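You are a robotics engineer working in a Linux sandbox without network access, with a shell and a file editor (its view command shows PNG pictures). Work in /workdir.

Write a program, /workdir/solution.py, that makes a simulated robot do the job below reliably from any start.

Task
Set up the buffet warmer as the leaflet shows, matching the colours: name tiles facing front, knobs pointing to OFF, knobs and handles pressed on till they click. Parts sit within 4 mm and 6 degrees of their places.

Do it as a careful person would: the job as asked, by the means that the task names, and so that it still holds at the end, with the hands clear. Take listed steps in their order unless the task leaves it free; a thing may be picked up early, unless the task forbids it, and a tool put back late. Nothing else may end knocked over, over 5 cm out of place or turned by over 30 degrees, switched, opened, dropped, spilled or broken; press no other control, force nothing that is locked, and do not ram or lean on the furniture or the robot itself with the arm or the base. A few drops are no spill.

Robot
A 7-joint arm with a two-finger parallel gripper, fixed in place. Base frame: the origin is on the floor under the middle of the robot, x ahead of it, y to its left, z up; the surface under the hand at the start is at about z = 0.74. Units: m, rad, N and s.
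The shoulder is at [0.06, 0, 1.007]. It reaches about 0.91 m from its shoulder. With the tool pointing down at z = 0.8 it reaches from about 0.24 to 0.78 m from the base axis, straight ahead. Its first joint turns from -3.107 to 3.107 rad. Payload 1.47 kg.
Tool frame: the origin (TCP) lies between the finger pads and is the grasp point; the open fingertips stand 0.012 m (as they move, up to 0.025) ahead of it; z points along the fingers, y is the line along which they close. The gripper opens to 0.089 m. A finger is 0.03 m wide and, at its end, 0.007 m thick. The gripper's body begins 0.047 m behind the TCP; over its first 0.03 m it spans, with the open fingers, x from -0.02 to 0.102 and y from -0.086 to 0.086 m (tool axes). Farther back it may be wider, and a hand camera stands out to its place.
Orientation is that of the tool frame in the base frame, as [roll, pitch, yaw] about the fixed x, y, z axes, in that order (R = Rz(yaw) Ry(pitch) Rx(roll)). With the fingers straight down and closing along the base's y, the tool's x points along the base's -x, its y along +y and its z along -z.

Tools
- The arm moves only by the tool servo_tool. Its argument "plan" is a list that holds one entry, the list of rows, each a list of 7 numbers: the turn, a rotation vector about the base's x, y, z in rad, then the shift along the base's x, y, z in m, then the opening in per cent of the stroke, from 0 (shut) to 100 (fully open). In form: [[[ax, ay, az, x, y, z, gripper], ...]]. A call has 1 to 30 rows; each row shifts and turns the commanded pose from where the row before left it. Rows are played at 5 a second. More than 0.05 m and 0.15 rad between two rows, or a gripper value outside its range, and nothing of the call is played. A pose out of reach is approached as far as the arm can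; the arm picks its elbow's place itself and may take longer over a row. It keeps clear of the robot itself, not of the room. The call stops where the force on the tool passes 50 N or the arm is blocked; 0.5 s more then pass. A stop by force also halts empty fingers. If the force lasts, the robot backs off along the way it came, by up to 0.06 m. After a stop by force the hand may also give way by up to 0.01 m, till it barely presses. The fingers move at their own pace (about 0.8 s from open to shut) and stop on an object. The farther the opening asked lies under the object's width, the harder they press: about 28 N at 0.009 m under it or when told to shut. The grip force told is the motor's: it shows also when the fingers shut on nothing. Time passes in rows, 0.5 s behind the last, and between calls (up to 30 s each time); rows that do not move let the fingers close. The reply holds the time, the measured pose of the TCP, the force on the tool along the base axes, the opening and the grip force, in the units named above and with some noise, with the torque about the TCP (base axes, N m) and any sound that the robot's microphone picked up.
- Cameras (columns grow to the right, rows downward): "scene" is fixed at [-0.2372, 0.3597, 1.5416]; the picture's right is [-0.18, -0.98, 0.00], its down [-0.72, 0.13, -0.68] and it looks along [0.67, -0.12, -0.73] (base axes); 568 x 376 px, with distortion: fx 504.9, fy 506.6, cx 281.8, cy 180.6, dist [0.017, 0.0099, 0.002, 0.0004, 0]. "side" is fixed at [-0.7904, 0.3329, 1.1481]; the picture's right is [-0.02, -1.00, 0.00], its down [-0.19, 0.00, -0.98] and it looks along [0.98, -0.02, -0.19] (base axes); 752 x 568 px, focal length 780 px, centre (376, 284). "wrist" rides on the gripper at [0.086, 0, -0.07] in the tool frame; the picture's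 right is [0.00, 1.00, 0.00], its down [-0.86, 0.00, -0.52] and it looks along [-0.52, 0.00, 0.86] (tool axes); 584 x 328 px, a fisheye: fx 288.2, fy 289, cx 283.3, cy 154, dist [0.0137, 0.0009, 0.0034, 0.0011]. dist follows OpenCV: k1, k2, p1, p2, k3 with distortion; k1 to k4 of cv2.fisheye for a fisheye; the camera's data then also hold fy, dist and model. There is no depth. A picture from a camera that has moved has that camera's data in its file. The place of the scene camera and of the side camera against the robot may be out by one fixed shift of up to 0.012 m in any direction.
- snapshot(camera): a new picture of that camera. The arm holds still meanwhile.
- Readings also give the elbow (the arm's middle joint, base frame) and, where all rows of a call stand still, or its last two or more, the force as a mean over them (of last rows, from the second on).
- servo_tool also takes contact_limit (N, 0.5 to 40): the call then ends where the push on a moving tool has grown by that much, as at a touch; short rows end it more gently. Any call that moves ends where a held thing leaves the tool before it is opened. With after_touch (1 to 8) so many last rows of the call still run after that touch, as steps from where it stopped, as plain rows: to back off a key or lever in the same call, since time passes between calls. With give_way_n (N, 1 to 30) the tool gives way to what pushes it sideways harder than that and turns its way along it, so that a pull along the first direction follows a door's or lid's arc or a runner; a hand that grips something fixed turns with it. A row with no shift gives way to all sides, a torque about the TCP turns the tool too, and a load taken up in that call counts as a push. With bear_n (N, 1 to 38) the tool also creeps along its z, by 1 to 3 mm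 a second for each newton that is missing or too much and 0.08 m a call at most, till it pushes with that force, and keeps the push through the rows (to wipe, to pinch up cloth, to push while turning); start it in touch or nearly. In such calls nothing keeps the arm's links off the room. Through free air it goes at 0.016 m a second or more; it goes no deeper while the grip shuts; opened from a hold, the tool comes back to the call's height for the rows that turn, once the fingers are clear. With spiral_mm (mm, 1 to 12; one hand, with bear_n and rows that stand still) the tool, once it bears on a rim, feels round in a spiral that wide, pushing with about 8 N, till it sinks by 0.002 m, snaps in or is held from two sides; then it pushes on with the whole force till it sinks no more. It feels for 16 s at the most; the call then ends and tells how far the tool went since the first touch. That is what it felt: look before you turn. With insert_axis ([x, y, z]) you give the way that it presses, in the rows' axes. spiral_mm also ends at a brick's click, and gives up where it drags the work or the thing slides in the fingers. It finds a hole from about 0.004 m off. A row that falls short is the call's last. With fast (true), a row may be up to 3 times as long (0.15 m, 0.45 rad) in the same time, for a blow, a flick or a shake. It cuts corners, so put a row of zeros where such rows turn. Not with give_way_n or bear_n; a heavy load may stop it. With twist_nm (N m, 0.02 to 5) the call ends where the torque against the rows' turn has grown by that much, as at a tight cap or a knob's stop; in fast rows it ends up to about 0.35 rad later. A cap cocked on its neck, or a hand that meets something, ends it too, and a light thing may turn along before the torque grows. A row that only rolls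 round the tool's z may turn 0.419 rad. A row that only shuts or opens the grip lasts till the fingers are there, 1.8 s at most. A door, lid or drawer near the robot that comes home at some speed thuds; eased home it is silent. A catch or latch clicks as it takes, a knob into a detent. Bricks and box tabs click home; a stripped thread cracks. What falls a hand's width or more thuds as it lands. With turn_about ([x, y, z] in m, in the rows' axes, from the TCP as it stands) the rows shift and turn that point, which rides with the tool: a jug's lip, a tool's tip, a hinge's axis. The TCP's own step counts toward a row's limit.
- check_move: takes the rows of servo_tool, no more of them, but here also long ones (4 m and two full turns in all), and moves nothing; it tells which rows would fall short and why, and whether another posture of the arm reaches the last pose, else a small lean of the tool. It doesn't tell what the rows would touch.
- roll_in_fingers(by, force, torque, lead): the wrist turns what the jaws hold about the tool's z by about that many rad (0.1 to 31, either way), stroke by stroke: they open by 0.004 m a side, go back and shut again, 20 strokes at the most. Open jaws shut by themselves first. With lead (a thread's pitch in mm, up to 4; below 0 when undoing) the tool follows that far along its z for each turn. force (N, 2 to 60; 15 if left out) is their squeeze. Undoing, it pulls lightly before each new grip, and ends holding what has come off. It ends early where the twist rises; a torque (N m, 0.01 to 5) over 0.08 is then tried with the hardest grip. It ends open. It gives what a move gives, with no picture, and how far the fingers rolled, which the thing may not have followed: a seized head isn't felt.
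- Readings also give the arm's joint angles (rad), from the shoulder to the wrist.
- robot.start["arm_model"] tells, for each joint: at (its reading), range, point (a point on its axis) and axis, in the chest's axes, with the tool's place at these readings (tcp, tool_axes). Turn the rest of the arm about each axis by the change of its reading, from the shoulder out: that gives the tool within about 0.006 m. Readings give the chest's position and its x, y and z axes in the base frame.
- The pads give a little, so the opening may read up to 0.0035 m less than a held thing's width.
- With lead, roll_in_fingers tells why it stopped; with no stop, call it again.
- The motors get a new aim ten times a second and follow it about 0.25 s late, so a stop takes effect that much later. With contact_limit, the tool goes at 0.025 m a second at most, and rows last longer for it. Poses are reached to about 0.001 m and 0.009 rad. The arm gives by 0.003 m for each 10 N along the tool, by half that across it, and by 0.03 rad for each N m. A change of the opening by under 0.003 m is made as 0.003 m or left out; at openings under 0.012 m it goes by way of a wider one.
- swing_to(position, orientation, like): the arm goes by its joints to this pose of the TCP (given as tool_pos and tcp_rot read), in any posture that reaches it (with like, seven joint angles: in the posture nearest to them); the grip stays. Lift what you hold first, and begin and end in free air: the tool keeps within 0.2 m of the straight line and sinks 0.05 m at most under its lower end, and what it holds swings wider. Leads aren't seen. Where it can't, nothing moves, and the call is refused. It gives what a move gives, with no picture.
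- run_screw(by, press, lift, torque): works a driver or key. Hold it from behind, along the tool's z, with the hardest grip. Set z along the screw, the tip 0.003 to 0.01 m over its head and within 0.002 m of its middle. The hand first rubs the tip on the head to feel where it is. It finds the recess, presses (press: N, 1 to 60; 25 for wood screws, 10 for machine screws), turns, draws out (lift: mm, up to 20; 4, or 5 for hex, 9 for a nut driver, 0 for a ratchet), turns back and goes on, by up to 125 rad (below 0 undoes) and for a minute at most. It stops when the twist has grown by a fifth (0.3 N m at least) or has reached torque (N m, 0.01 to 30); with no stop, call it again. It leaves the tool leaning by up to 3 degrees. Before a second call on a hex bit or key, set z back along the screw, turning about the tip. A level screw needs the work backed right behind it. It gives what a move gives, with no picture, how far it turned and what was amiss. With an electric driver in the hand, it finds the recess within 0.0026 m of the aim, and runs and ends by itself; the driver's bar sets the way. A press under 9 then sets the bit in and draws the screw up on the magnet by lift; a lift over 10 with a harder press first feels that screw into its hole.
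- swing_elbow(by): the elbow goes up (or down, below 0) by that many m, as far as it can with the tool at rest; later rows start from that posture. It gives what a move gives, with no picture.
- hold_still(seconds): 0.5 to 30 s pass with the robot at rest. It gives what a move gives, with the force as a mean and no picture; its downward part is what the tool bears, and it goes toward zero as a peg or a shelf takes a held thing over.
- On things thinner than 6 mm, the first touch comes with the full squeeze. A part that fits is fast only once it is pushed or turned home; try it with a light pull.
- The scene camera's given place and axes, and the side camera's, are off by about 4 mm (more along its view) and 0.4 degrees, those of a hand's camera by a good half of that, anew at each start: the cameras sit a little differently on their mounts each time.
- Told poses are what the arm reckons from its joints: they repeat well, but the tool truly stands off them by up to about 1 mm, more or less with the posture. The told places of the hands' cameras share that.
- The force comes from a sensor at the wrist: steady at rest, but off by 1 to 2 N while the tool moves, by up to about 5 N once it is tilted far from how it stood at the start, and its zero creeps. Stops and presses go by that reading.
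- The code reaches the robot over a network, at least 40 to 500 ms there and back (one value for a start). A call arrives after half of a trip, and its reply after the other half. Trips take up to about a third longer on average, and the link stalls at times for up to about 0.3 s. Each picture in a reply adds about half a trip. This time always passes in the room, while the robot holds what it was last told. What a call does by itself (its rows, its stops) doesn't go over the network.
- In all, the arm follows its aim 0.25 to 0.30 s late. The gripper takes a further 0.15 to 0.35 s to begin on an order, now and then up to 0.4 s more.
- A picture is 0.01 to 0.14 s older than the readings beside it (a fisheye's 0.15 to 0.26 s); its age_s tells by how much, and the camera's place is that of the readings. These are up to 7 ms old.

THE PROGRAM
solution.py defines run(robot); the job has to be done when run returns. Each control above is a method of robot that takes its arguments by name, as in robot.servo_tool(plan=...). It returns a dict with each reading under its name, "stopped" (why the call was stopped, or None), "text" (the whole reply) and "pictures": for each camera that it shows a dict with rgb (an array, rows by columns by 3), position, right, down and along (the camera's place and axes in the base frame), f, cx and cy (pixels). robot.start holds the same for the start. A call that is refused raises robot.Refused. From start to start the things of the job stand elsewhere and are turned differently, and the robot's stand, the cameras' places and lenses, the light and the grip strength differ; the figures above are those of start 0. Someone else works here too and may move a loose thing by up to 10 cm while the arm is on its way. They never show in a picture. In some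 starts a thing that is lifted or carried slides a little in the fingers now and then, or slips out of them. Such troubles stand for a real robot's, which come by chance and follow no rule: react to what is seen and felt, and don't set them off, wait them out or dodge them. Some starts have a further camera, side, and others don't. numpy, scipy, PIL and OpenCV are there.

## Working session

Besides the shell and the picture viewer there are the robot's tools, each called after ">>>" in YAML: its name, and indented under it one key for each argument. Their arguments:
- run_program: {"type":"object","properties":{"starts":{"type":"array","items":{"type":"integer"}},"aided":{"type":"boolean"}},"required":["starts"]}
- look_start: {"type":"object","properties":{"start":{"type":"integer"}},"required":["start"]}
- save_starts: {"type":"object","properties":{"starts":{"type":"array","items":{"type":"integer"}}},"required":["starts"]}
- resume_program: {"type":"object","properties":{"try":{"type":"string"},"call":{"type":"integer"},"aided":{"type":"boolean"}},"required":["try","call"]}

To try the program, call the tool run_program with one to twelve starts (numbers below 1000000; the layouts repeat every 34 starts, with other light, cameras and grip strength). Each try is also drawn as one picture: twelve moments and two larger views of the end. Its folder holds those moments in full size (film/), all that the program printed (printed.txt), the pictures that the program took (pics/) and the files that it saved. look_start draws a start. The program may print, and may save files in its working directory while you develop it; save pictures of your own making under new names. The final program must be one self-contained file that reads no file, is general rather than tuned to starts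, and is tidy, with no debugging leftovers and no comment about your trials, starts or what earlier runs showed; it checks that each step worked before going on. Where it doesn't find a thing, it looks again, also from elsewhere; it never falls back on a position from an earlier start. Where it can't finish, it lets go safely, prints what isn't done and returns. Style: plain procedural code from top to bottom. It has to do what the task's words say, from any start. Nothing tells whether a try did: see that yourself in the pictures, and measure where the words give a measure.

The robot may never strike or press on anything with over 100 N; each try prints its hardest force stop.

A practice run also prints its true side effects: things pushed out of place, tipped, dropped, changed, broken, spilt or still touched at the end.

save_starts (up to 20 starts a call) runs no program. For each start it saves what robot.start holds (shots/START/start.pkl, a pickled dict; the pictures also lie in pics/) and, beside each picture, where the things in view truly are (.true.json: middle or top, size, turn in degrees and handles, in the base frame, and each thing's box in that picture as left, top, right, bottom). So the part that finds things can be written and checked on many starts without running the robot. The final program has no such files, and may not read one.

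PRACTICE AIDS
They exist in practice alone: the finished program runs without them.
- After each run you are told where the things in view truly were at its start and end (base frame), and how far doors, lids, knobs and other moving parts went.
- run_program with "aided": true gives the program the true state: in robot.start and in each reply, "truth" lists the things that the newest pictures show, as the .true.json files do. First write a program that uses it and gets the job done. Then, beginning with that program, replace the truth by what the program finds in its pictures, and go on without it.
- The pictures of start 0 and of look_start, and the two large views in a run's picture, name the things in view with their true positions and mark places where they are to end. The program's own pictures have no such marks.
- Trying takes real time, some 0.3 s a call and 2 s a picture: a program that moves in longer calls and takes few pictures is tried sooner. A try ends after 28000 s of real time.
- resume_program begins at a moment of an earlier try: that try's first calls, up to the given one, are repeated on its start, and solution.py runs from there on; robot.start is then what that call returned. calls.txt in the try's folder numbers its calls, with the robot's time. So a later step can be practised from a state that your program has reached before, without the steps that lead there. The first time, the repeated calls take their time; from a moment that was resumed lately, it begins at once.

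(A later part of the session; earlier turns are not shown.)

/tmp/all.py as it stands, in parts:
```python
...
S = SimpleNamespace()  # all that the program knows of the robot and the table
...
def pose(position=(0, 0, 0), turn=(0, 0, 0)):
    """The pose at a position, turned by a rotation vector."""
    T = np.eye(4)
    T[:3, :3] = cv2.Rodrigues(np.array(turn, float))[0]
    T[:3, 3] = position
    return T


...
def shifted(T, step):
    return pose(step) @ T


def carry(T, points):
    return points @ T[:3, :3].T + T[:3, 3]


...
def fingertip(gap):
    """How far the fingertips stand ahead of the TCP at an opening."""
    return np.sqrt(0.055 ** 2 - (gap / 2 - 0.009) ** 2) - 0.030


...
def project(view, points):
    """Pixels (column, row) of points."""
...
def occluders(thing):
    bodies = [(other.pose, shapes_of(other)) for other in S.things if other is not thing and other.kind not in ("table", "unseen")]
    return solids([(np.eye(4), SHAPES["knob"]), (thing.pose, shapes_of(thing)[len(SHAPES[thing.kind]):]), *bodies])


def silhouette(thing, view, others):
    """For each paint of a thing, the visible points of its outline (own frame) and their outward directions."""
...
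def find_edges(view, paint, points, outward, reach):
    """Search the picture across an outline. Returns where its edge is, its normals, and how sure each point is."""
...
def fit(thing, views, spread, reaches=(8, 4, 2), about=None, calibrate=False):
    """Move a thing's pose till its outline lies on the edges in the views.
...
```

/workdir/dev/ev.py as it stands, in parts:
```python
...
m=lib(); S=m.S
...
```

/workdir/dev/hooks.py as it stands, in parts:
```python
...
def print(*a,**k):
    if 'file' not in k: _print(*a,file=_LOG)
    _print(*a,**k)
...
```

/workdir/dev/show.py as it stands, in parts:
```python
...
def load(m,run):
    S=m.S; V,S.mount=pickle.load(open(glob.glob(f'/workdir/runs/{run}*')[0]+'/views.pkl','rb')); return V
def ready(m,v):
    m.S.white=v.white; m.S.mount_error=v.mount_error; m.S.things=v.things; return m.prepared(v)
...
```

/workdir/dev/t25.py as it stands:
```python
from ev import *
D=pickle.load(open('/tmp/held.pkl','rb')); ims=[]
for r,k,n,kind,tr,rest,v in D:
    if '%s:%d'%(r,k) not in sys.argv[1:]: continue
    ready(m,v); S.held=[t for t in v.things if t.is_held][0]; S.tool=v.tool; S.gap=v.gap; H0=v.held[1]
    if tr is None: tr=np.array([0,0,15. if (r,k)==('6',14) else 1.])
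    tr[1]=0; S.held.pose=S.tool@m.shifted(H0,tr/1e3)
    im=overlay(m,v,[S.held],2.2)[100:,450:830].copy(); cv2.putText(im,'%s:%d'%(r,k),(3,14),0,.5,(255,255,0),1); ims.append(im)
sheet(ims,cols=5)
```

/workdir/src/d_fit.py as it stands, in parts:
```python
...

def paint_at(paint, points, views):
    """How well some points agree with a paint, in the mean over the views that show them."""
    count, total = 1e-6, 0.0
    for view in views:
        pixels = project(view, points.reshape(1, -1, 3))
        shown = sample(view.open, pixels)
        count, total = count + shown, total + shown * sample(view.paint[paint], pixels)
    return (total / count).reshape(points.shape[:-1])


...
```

View /workdir/view/a.png

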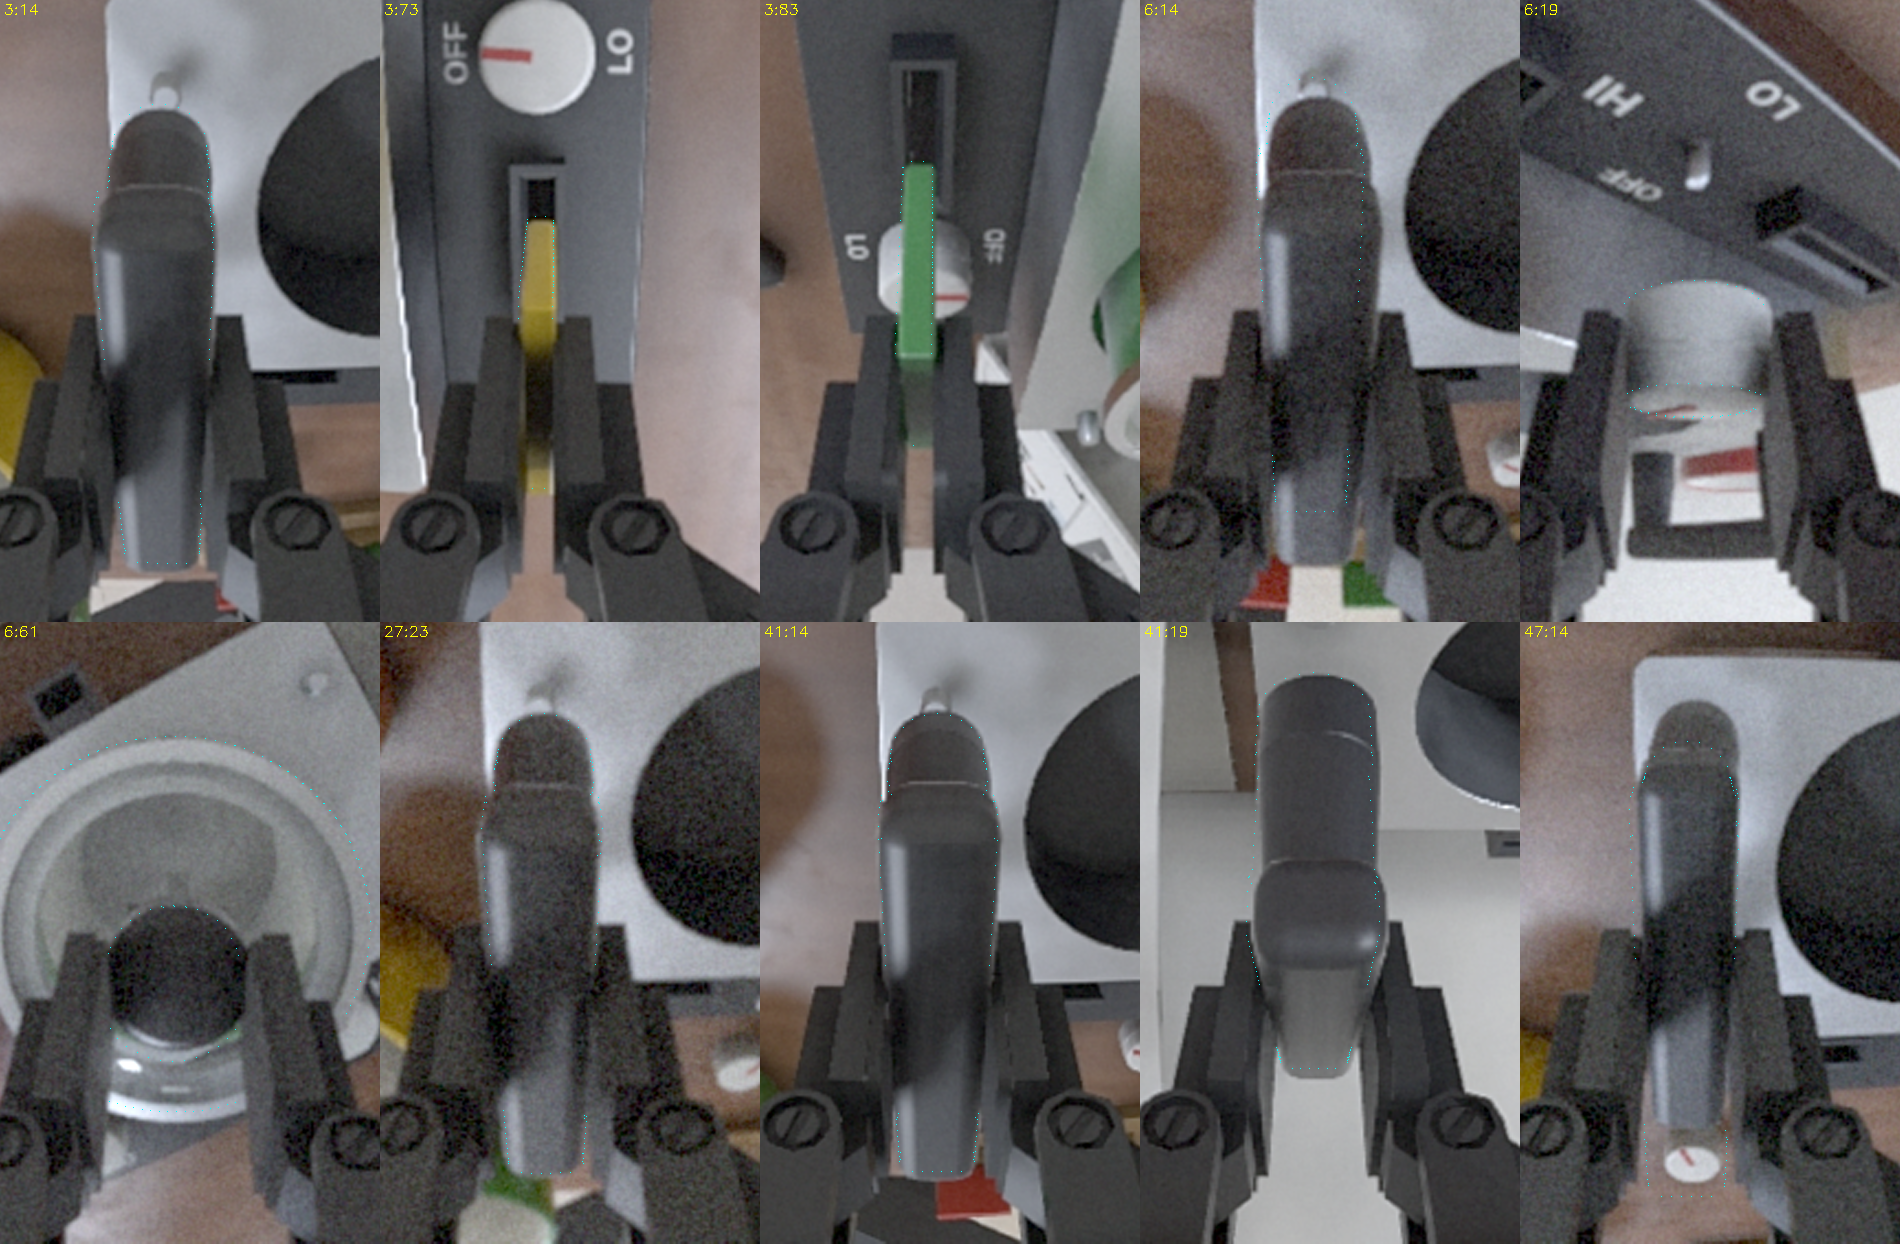

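```bash
cd /workdir/dev && sed -i "s/(r,k)==('6',14)/(r,k)==('47',14)/; s/15\. if/13.5 if/" t24.py t25.py && cat > /tmp/v1.py <<'E'
def borne_out(thing, view, direction):
    """How well a picture bears out those parts of a thing's outline that face a direction."""
    total, count = 0.0, 1.0
    for paint, points, outward in silhouette(thing, view, occluders(thing)):
        points, outward = carry(thing.pose, points), outward @ thing.pose[:3, :3].T
        pixels, _, sure = find_edges(view, paint, points, outward, 3)
        weights = (outward @ direction) ** 2
        total += weights @ (sure * np.exp(-((pixels - project(view, points)) ** 2).sum(1) / 12))
        count += weights.sum()
    return total / count

def measure_in_hand(view):
    part, slides, supports = S.held, np.arange(-0.002, 0.023, 0.001), []
    for slide in slides:
        part.pose = S.tool @ pose((0, 0, slide)) @ S.in_hand
        supports.append(borne_out(part, view, S.tool[:3, 2]) - 3 * slide)
    part.pose = S.tool @ pose((0, 0, slides[np.argmax(supports)])) @ S.in_hand
    support = fit(part, [view], (0.001, 0, 0.002, 0, 0.03, 0), (4, 3, 2), S.tool @ pose((0, 0, fingertip(S.gap) - 0.01)))
    S.in_hand = np.linalg.inv(S.tool) @ part.pose
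    return max(supports)
E
python t24.py lid,tile,handle,knob,spoon,crock /tmp/v1.py
```

```text
2 19 handle [0. 0. 1.]  0.5 2.5 r1.2 s0.38 | 1.0 0.3 r0.2 s0.43 | 1.2 -0.1 r0.3 s0.41
3 14 handle [0. 0. 1.]  -0.2 -2.4 r0.3 s0.63 | 0.8 -3.0 r0.2 s0.59 | -0.4 -2.3 r0.4 s0.60
6 19 knob [-2.1  0.   2. ] tilt 0 0.7 -0.7 r0.2 s0.51 | 0.9 -0.9 r0.3 s0.50 | -0.4 -9.7 r-0.0 s0.51
6 61 lid [-2.   0.  10.8] tilt 6 0.6 1.9 r-0.1 s0.39 | -0.2 -3.1 r0.1 s0.51 | -0.6 -2.6 r-0.1 s0.49
41 14 handle [0. 0. 1.]  1.5 -2.6 r0.3 s0.50 | 0.1 -2.3 r0.2 s0.53 | 1.0 -2.2 r0.8 s0.52
41 19 handle [0. 0. 1.]  -0.3 -2.4 r-0.6 s0.57 | 0.7 -4.1 r0.1 s0.66 | -0.7 -2.8 r-0.0 s0.60
crock 36 mean [-0.18 -0.47 -0.07  0.6 ] sd [0.81 0.53 0.24 0.17] min s 0.32
handle 27 mean [ 0.24 -0.96  0.17  0.6 ] sd [0.58 1.53 0.32 0.1 ] min s 0.38
knob 36 mean [ 0.09 -0.42  0.08  0.48] sd [0.58 1.73 0.16 0.09] min s 0.32
lid 36 mean [-0.09 -0.45 -0.04  0.54] sd [0.4  0.94 0.32 0.08] min s 0.39
spoon 27 mean [-0.02 -0.58 -0.12  0.73] sd [0.44 0.79 0.32 0.15] min s 0.30
tile 27 mean [ 0.22 -0.79  0.01  0.38] sd [0.5  0.92 0.15 0.16] min s 0.03
0.3594639301300049
```

```bash
cd /workdir && python - <<'E'
import re
s=open('src/d_fit.py').read()
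a=s.index('def borne_out'); b=s.index('def paint_at')
v=open('/tmp/v1.py').read()
s=s[:a]+v[:v.index('def measure_in_hand')]+'\n'+s[b:]
open('src/d_fit.py','w').write(s)
E
cd dev && python ev.py 013_start{2,3,6,27,41,47} | tail -5; cat > t26.py <<'E'
# support of pre-grasp fits when the thing is / is not where expected
from ev import *
ALL=pickle.load(open('/tmp/cases.pkl','rb')); rng=np.random.default_rng(0)
for kind in('handle','knob','crock','lid','tile','spoon'):
    ok,bad,latched=[],[],0
    for r,k,t,v in ALL:
        if t.kind!=kind: continue
        ready(m,v); sp=(0.004, 0.004, 0, 0, 0, .025*(kind in('tile','spoon','handle')))
        p=copy.copy(t); p.pose=m.shifted(t.pose,np.r_[rng.normal(0,.001,2),0]); ok.append(m.fit(p,[v],sp,(12,6,3,2)))
        for d in (.01,.02,.05):
            a=rng.uniform(0,6.3); p=copy.copy(t); p.pose=m.shifted(t.pose,(d*np.cos(a),d*np.sin(a),0)); s=m.fit(p,[v],sp,(12,6,3,2))
            if np.linalg.norm(p.pose[:3,3]-t.pose[:3,3])<.003: latched+=1
            else: bad.append(s)
        [delattr(v,a) for a in('smooth','paint','lit','open','fingers')]
    print(kind,len(ok),'ok',np.percentile(ok,[0,5,25,50]),'bad',np.percentile(bad,[50,75,90,97,100]),'latched',latched)
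E
python t26.py
```

```text
knob 30 mean [-0.32 -0.19  0.    0.    0.54] sd [0.75 0.42 0.01 0.   0.12] max [1.38 0.88 0.02 0.   0.75] min s 0.34
crock 23 mean [ 0.08 -0.43  0.03  0.    0.61] sd [0.42 0.74 0.04 0.   0.2 ] max [0.77 2.14 0.09 0.   0.85] min s 0.00
lid 20 mean [ 0.17 -0.13  0.03  0.    0.83] sd [0.41 0.64 0.02 0.   0.04] max [1.04 1.07 0.06 0.   0.88] min s 0.70
tile 17 mean [-0.56 -0.35  0.   -0.24  0.67] sd [0.68 0.98 0.   1.08 0.31] max [1.36 3.27 0.01 2.52 0.95] min s 0.00
spoon 18 mean [ 0.06 -0.22  0.01 -0.08  0.82] sd [0.47 0.82 0.02 0.38 0.19] max [1.16 1.54 0.06 1.08 0.98] min s 0.45
handle 18 ok [0.32 0.36 0.4  0.51] bad [0.2  0.3  0.38 0.49 0.71] latched 2
knob 30 ok [0.34 0.35 0.45 0.51] bad [0.08 0.12 0.17 0.21 0.23] latched 14
crock 23 ok [0.   0.36 0.45 0.72] bad [0.03 0.06 0.08 0.09 0.15] latched 20
lid 20 ok [0.7  0.77 0.8  0.84] bad [0.05 0.08 0.1  0.17 0.21] latched 17
tile 17 ok [0.   0.09 0.52 0.84] bad [0.   0.44 0.7  0.76 0.83] latched 1
spoon 18 ok [0.45 0.45 0.67 0.92] bad [0.01 0.03 0.11 0.19 0.3 ] latched 14
```

```bash
cd /workdir && grep -h -A14 "TAKE knob\|TAKE handle" runs/013_start{6,27,47}/log.txt | grep "TAKE\|play" | cut -c1-175 | head -60; grep -n "NEWPOS red crock" runs/013_start41/log.txt | head -3; grep -n "TAKE crock red" runs/013_start41/log.txt
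```

```text
t53 TAKE handle None cost 0.1 w17 grip z [ 0.  0. -1.] x [-1.  0. -0.] at [   9.1 -181.1    0. ] r[  0.    0.  170.2] [ 0.3  0.4 -0.   1.8  0.   0.9  1.2]
    t101 play {} asked [0. 0. 0.] went [ 0.  -0.1  0.1] F [-0.2 -0.1  0.3] gap 17.9 |  
    t135 play {'bear_n': 16, 'insert_axis': [0, 0, -1]} asked [0. 0. 0.] went [ 0.   0.1 -0.1] F [-5.  -4.8 15. ] gap 17.9 |  
    t137 play {'bear_n': 20, 'insert_axis': [0, 0, -1]} asked [0. 0. 0.] went [-0.7 -0.3 -0.8] F [-9.8 -8.3 20.2] gap 17.9 |  heard: snap
t144 TAKE knob None cost 1.0 w30 grip z [-0.4  0.4 -0.9] x [ 0.6 -0.6 -0.5] at [ -83.1 -196.7    0. ] r[ 0.   0.  59.5] [0.2 0.7 0.1 1.5 0.3 1.4 0.6]
    t179 play {} asked [0. 0. 0.] went [0.  0.  0.1] F [ 0.   0.3 -0.3] gap 28.3 |  
    t217 play {'bear_n': 16, 'insert_axis': [0, 0, -1]} asked [0. 0. 0.] went [-0.5  0.3 -1.3] F [-5.7 -1.7 15.3] gap 28.3 |  heard: snap
t223 TAKE knob None cost 1.1 w30 grip z [-0.4  0.4 -0.9] x [ 0.6 -0.6 -0.5] at [-224.5 -191.5    0. ] r[ 0.  0. 39.] [0.3 0.3 0.1 2.  0.6 1.  0.9]
    t246 play {} asked [0. 0. 0.] went [ 0.  -0.1 -0.1] F [-0.2  0.3 -0.2] gap 28.3 |  
    t266 play {'bear_n': 16, 'insert_axis': [0, 0, -1]} asked [0. 0. 0.] went [ 0.1 -0.1 -0.1] F [-7.1 -2.1 16.3] gap 28.3 |  
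    t267 play {'bear_n': 20, 'insert_axis': [0, 0, -1]} asked [0. 0. 0.] went [-0.5 -0.2 -0.7] F [-8.  -2.5 18.1] gap 28.3 |  heard: snap
t274 TAKE knob None cost 2.3 w30 grip z [-0.1  0.3 -0.9] x [-0.2  0.9  0.3] at [-157.2 -202.2    0. ] r[  0.    0.  -62.1] [ 0.7  0.  -0.1  2.5 -0.6  0.4  1.2]
    t295 play {} asked [0. 0. 0.] went [0.4 0.3 0.1] F [-0.3  0.  -0.1] gap 29.6 |  
    t329 play {'bear_n': 16, 'insert_axis': [0, 0, -1]} asked [0. 0. 0.] went [0. 0. 0.] F [-8.5 -1.1 16.5] gap 29.1 |  
    t331 play {'bear_n': 20, 'insert_axis': [0, 0, -1]} asked [0. 0. 0.] went [ 0.  -0.1 -0.1] F [-11.1  -1.9  20.2] gap 29.1 |  
t130 TAKE handle None cost 0.1 w17 grip z [ 0.  0. -1.] x [-1.  0. -0.] at [  76.4 -180.1    0. ] r[ 0.   0.  12.4] [ 0.6 -0.1 -0.   2.5 -0.   0.8  1.2]
    t154 play {} asked [0. 0. 0.] went [-0.2  0.1 -0.1] F [0.1 0.1 0.2] gap 18.1 |  
    t181 play {'bear_n': 16, 'insert_axis': [0, 0, -1]} asked [0. 0. 0.] went [ 0.  -0.1 -0.1] F [-5.5 -6.4 15.8] gap 18.1 |  
    t183 play {'bear_n': 20, 'insert_axis': [0, 0, -1]} asked [0. 0. 0.] went [-0.2  0.  -1.4] F [-6.7 -9.  19.2] gap 18.1 |  heard: snap
t191 TAKE handle None cost 0.2 w17 grip z [ 0.2  0.  -1. ] x [-1.   0.  -0.2] at [ 228.6 -169.3    0. ] r[  0.    0.  164.7] [0.2 0.1 0.  2.2 0.2 0.9 1.1]
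    t215 play {} asked [0. 0. 0.] went [0.  0.  0.1] F [0.  0.1 0.7] gap 18.1 |  
    t239 play {'bear_n': 16, 'insert_axis': [0, 0, -1]} asked [0. 0. 0.] went [0.  0.3 0.1] F [-4.2 -2.4 15.1] gap 18.1 |  
    t241 play {'bear_n': 20, 'insert_axis': [0, 0, -1]} asked [0. 0. 0.] went [-0.5 -0.2 -0.8] F [-9.1 -4.5 20.6] gap 18.1 |  heard: snap
t249 TAKE knob None cost 1.8 w30 grip z [-0.4  0.4 -0.9] x [ 0.6 -0.6 -0.5] at [ -13.9 -196.1    0. ] r[ 0.   0.  37.4] [ 0.5 -0.  -0.   2.5  0.7  0.9  0.9]
    t280 play {} asked [0. 0. 0.] went [0. 0. 0.] F [-0.2  0.6  0.9] gap 28.3 |  
t600 TAKE knob None cost 2.1 w30 grip z [-0.4  0.4 -0.9] x [ 0.6 -0.6 -0.5] at [-95.8 -96.2  45.7] r[-0.3  0.1 -0.1] [ 0.9 -0.1  0.   2.6  0.9  0.4  1.7]
t615 TAKE knob None cost 1.8 w30 grip z [-0.4  0.4 -0.9] x [ 0.6 -0.6 -0.5] at [ -97.7 -101.6   45.7] r[-0.3  0.1 26.4] [0.7 0.  0.  2.4 0.8 0.7 1.3]
t59 TAKE handle None cost 0.2 w17 grip z [-0.2  0.  -1. ] x [-1.   0.   0.2] at [  21.6 -211.4    0. ] r[0. 0. 5.] [ 0.5  0.3 -0.   2.1 -0.2  0.8  1.3]
    t107 play {} asked [0. 0. 0.] went [ 0.2  0.  -0.7] F [ 0.   0.1 -0.1] gap 18.0 |  
t427 TAKE handle None cost 1.2 w17 grip z [-0.5  0.  -0.9] x [-0.9  0.   0.5] at [-202.3   -1.3  102.6] r[-0.  -0.1 90.1] [ 0.8  0.3 -0.   1.9 -0.   0.4  0. ]
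80:    t442 NEWPOS red crock [390. 561. 778.] tilt 0 yaw 15.0 tool [397.1 569.9 890.8] was [array([448., 556., 778.])]
121:    t613 NEWPOS red crock [636. 277. 803.] tilt 0 yaw -15.0 tool [612.5 316.9 850.7] was []
179:    t841 NEWPOS red crock [631. 279. 803.] tilt 0 yaw -5.0 tool [629.6 276.5 931.1] was [array([636., 277., 803.])]
79:t434 TAKE crock red cost 0.7 w7 grip z [-0.1  0.  -1. ] x [-0. -1. -0.] at [-328.1   69.9    0. ] r[ 0.   0.  -0.8] [ 1.1  0.7 -0.   1.2 -0.1  1.2 -0.2]
84:t452 TAKE crock red cost 0.7 w7 grip z [-0.1  0.  -1. ] x [-0. -1. -0.] at [-373.    32.8    0. ] r[ 0.   0.  -0.8] [ 1.2  0.7 -0.   1.2 -0.1  1.2  0.1]
```

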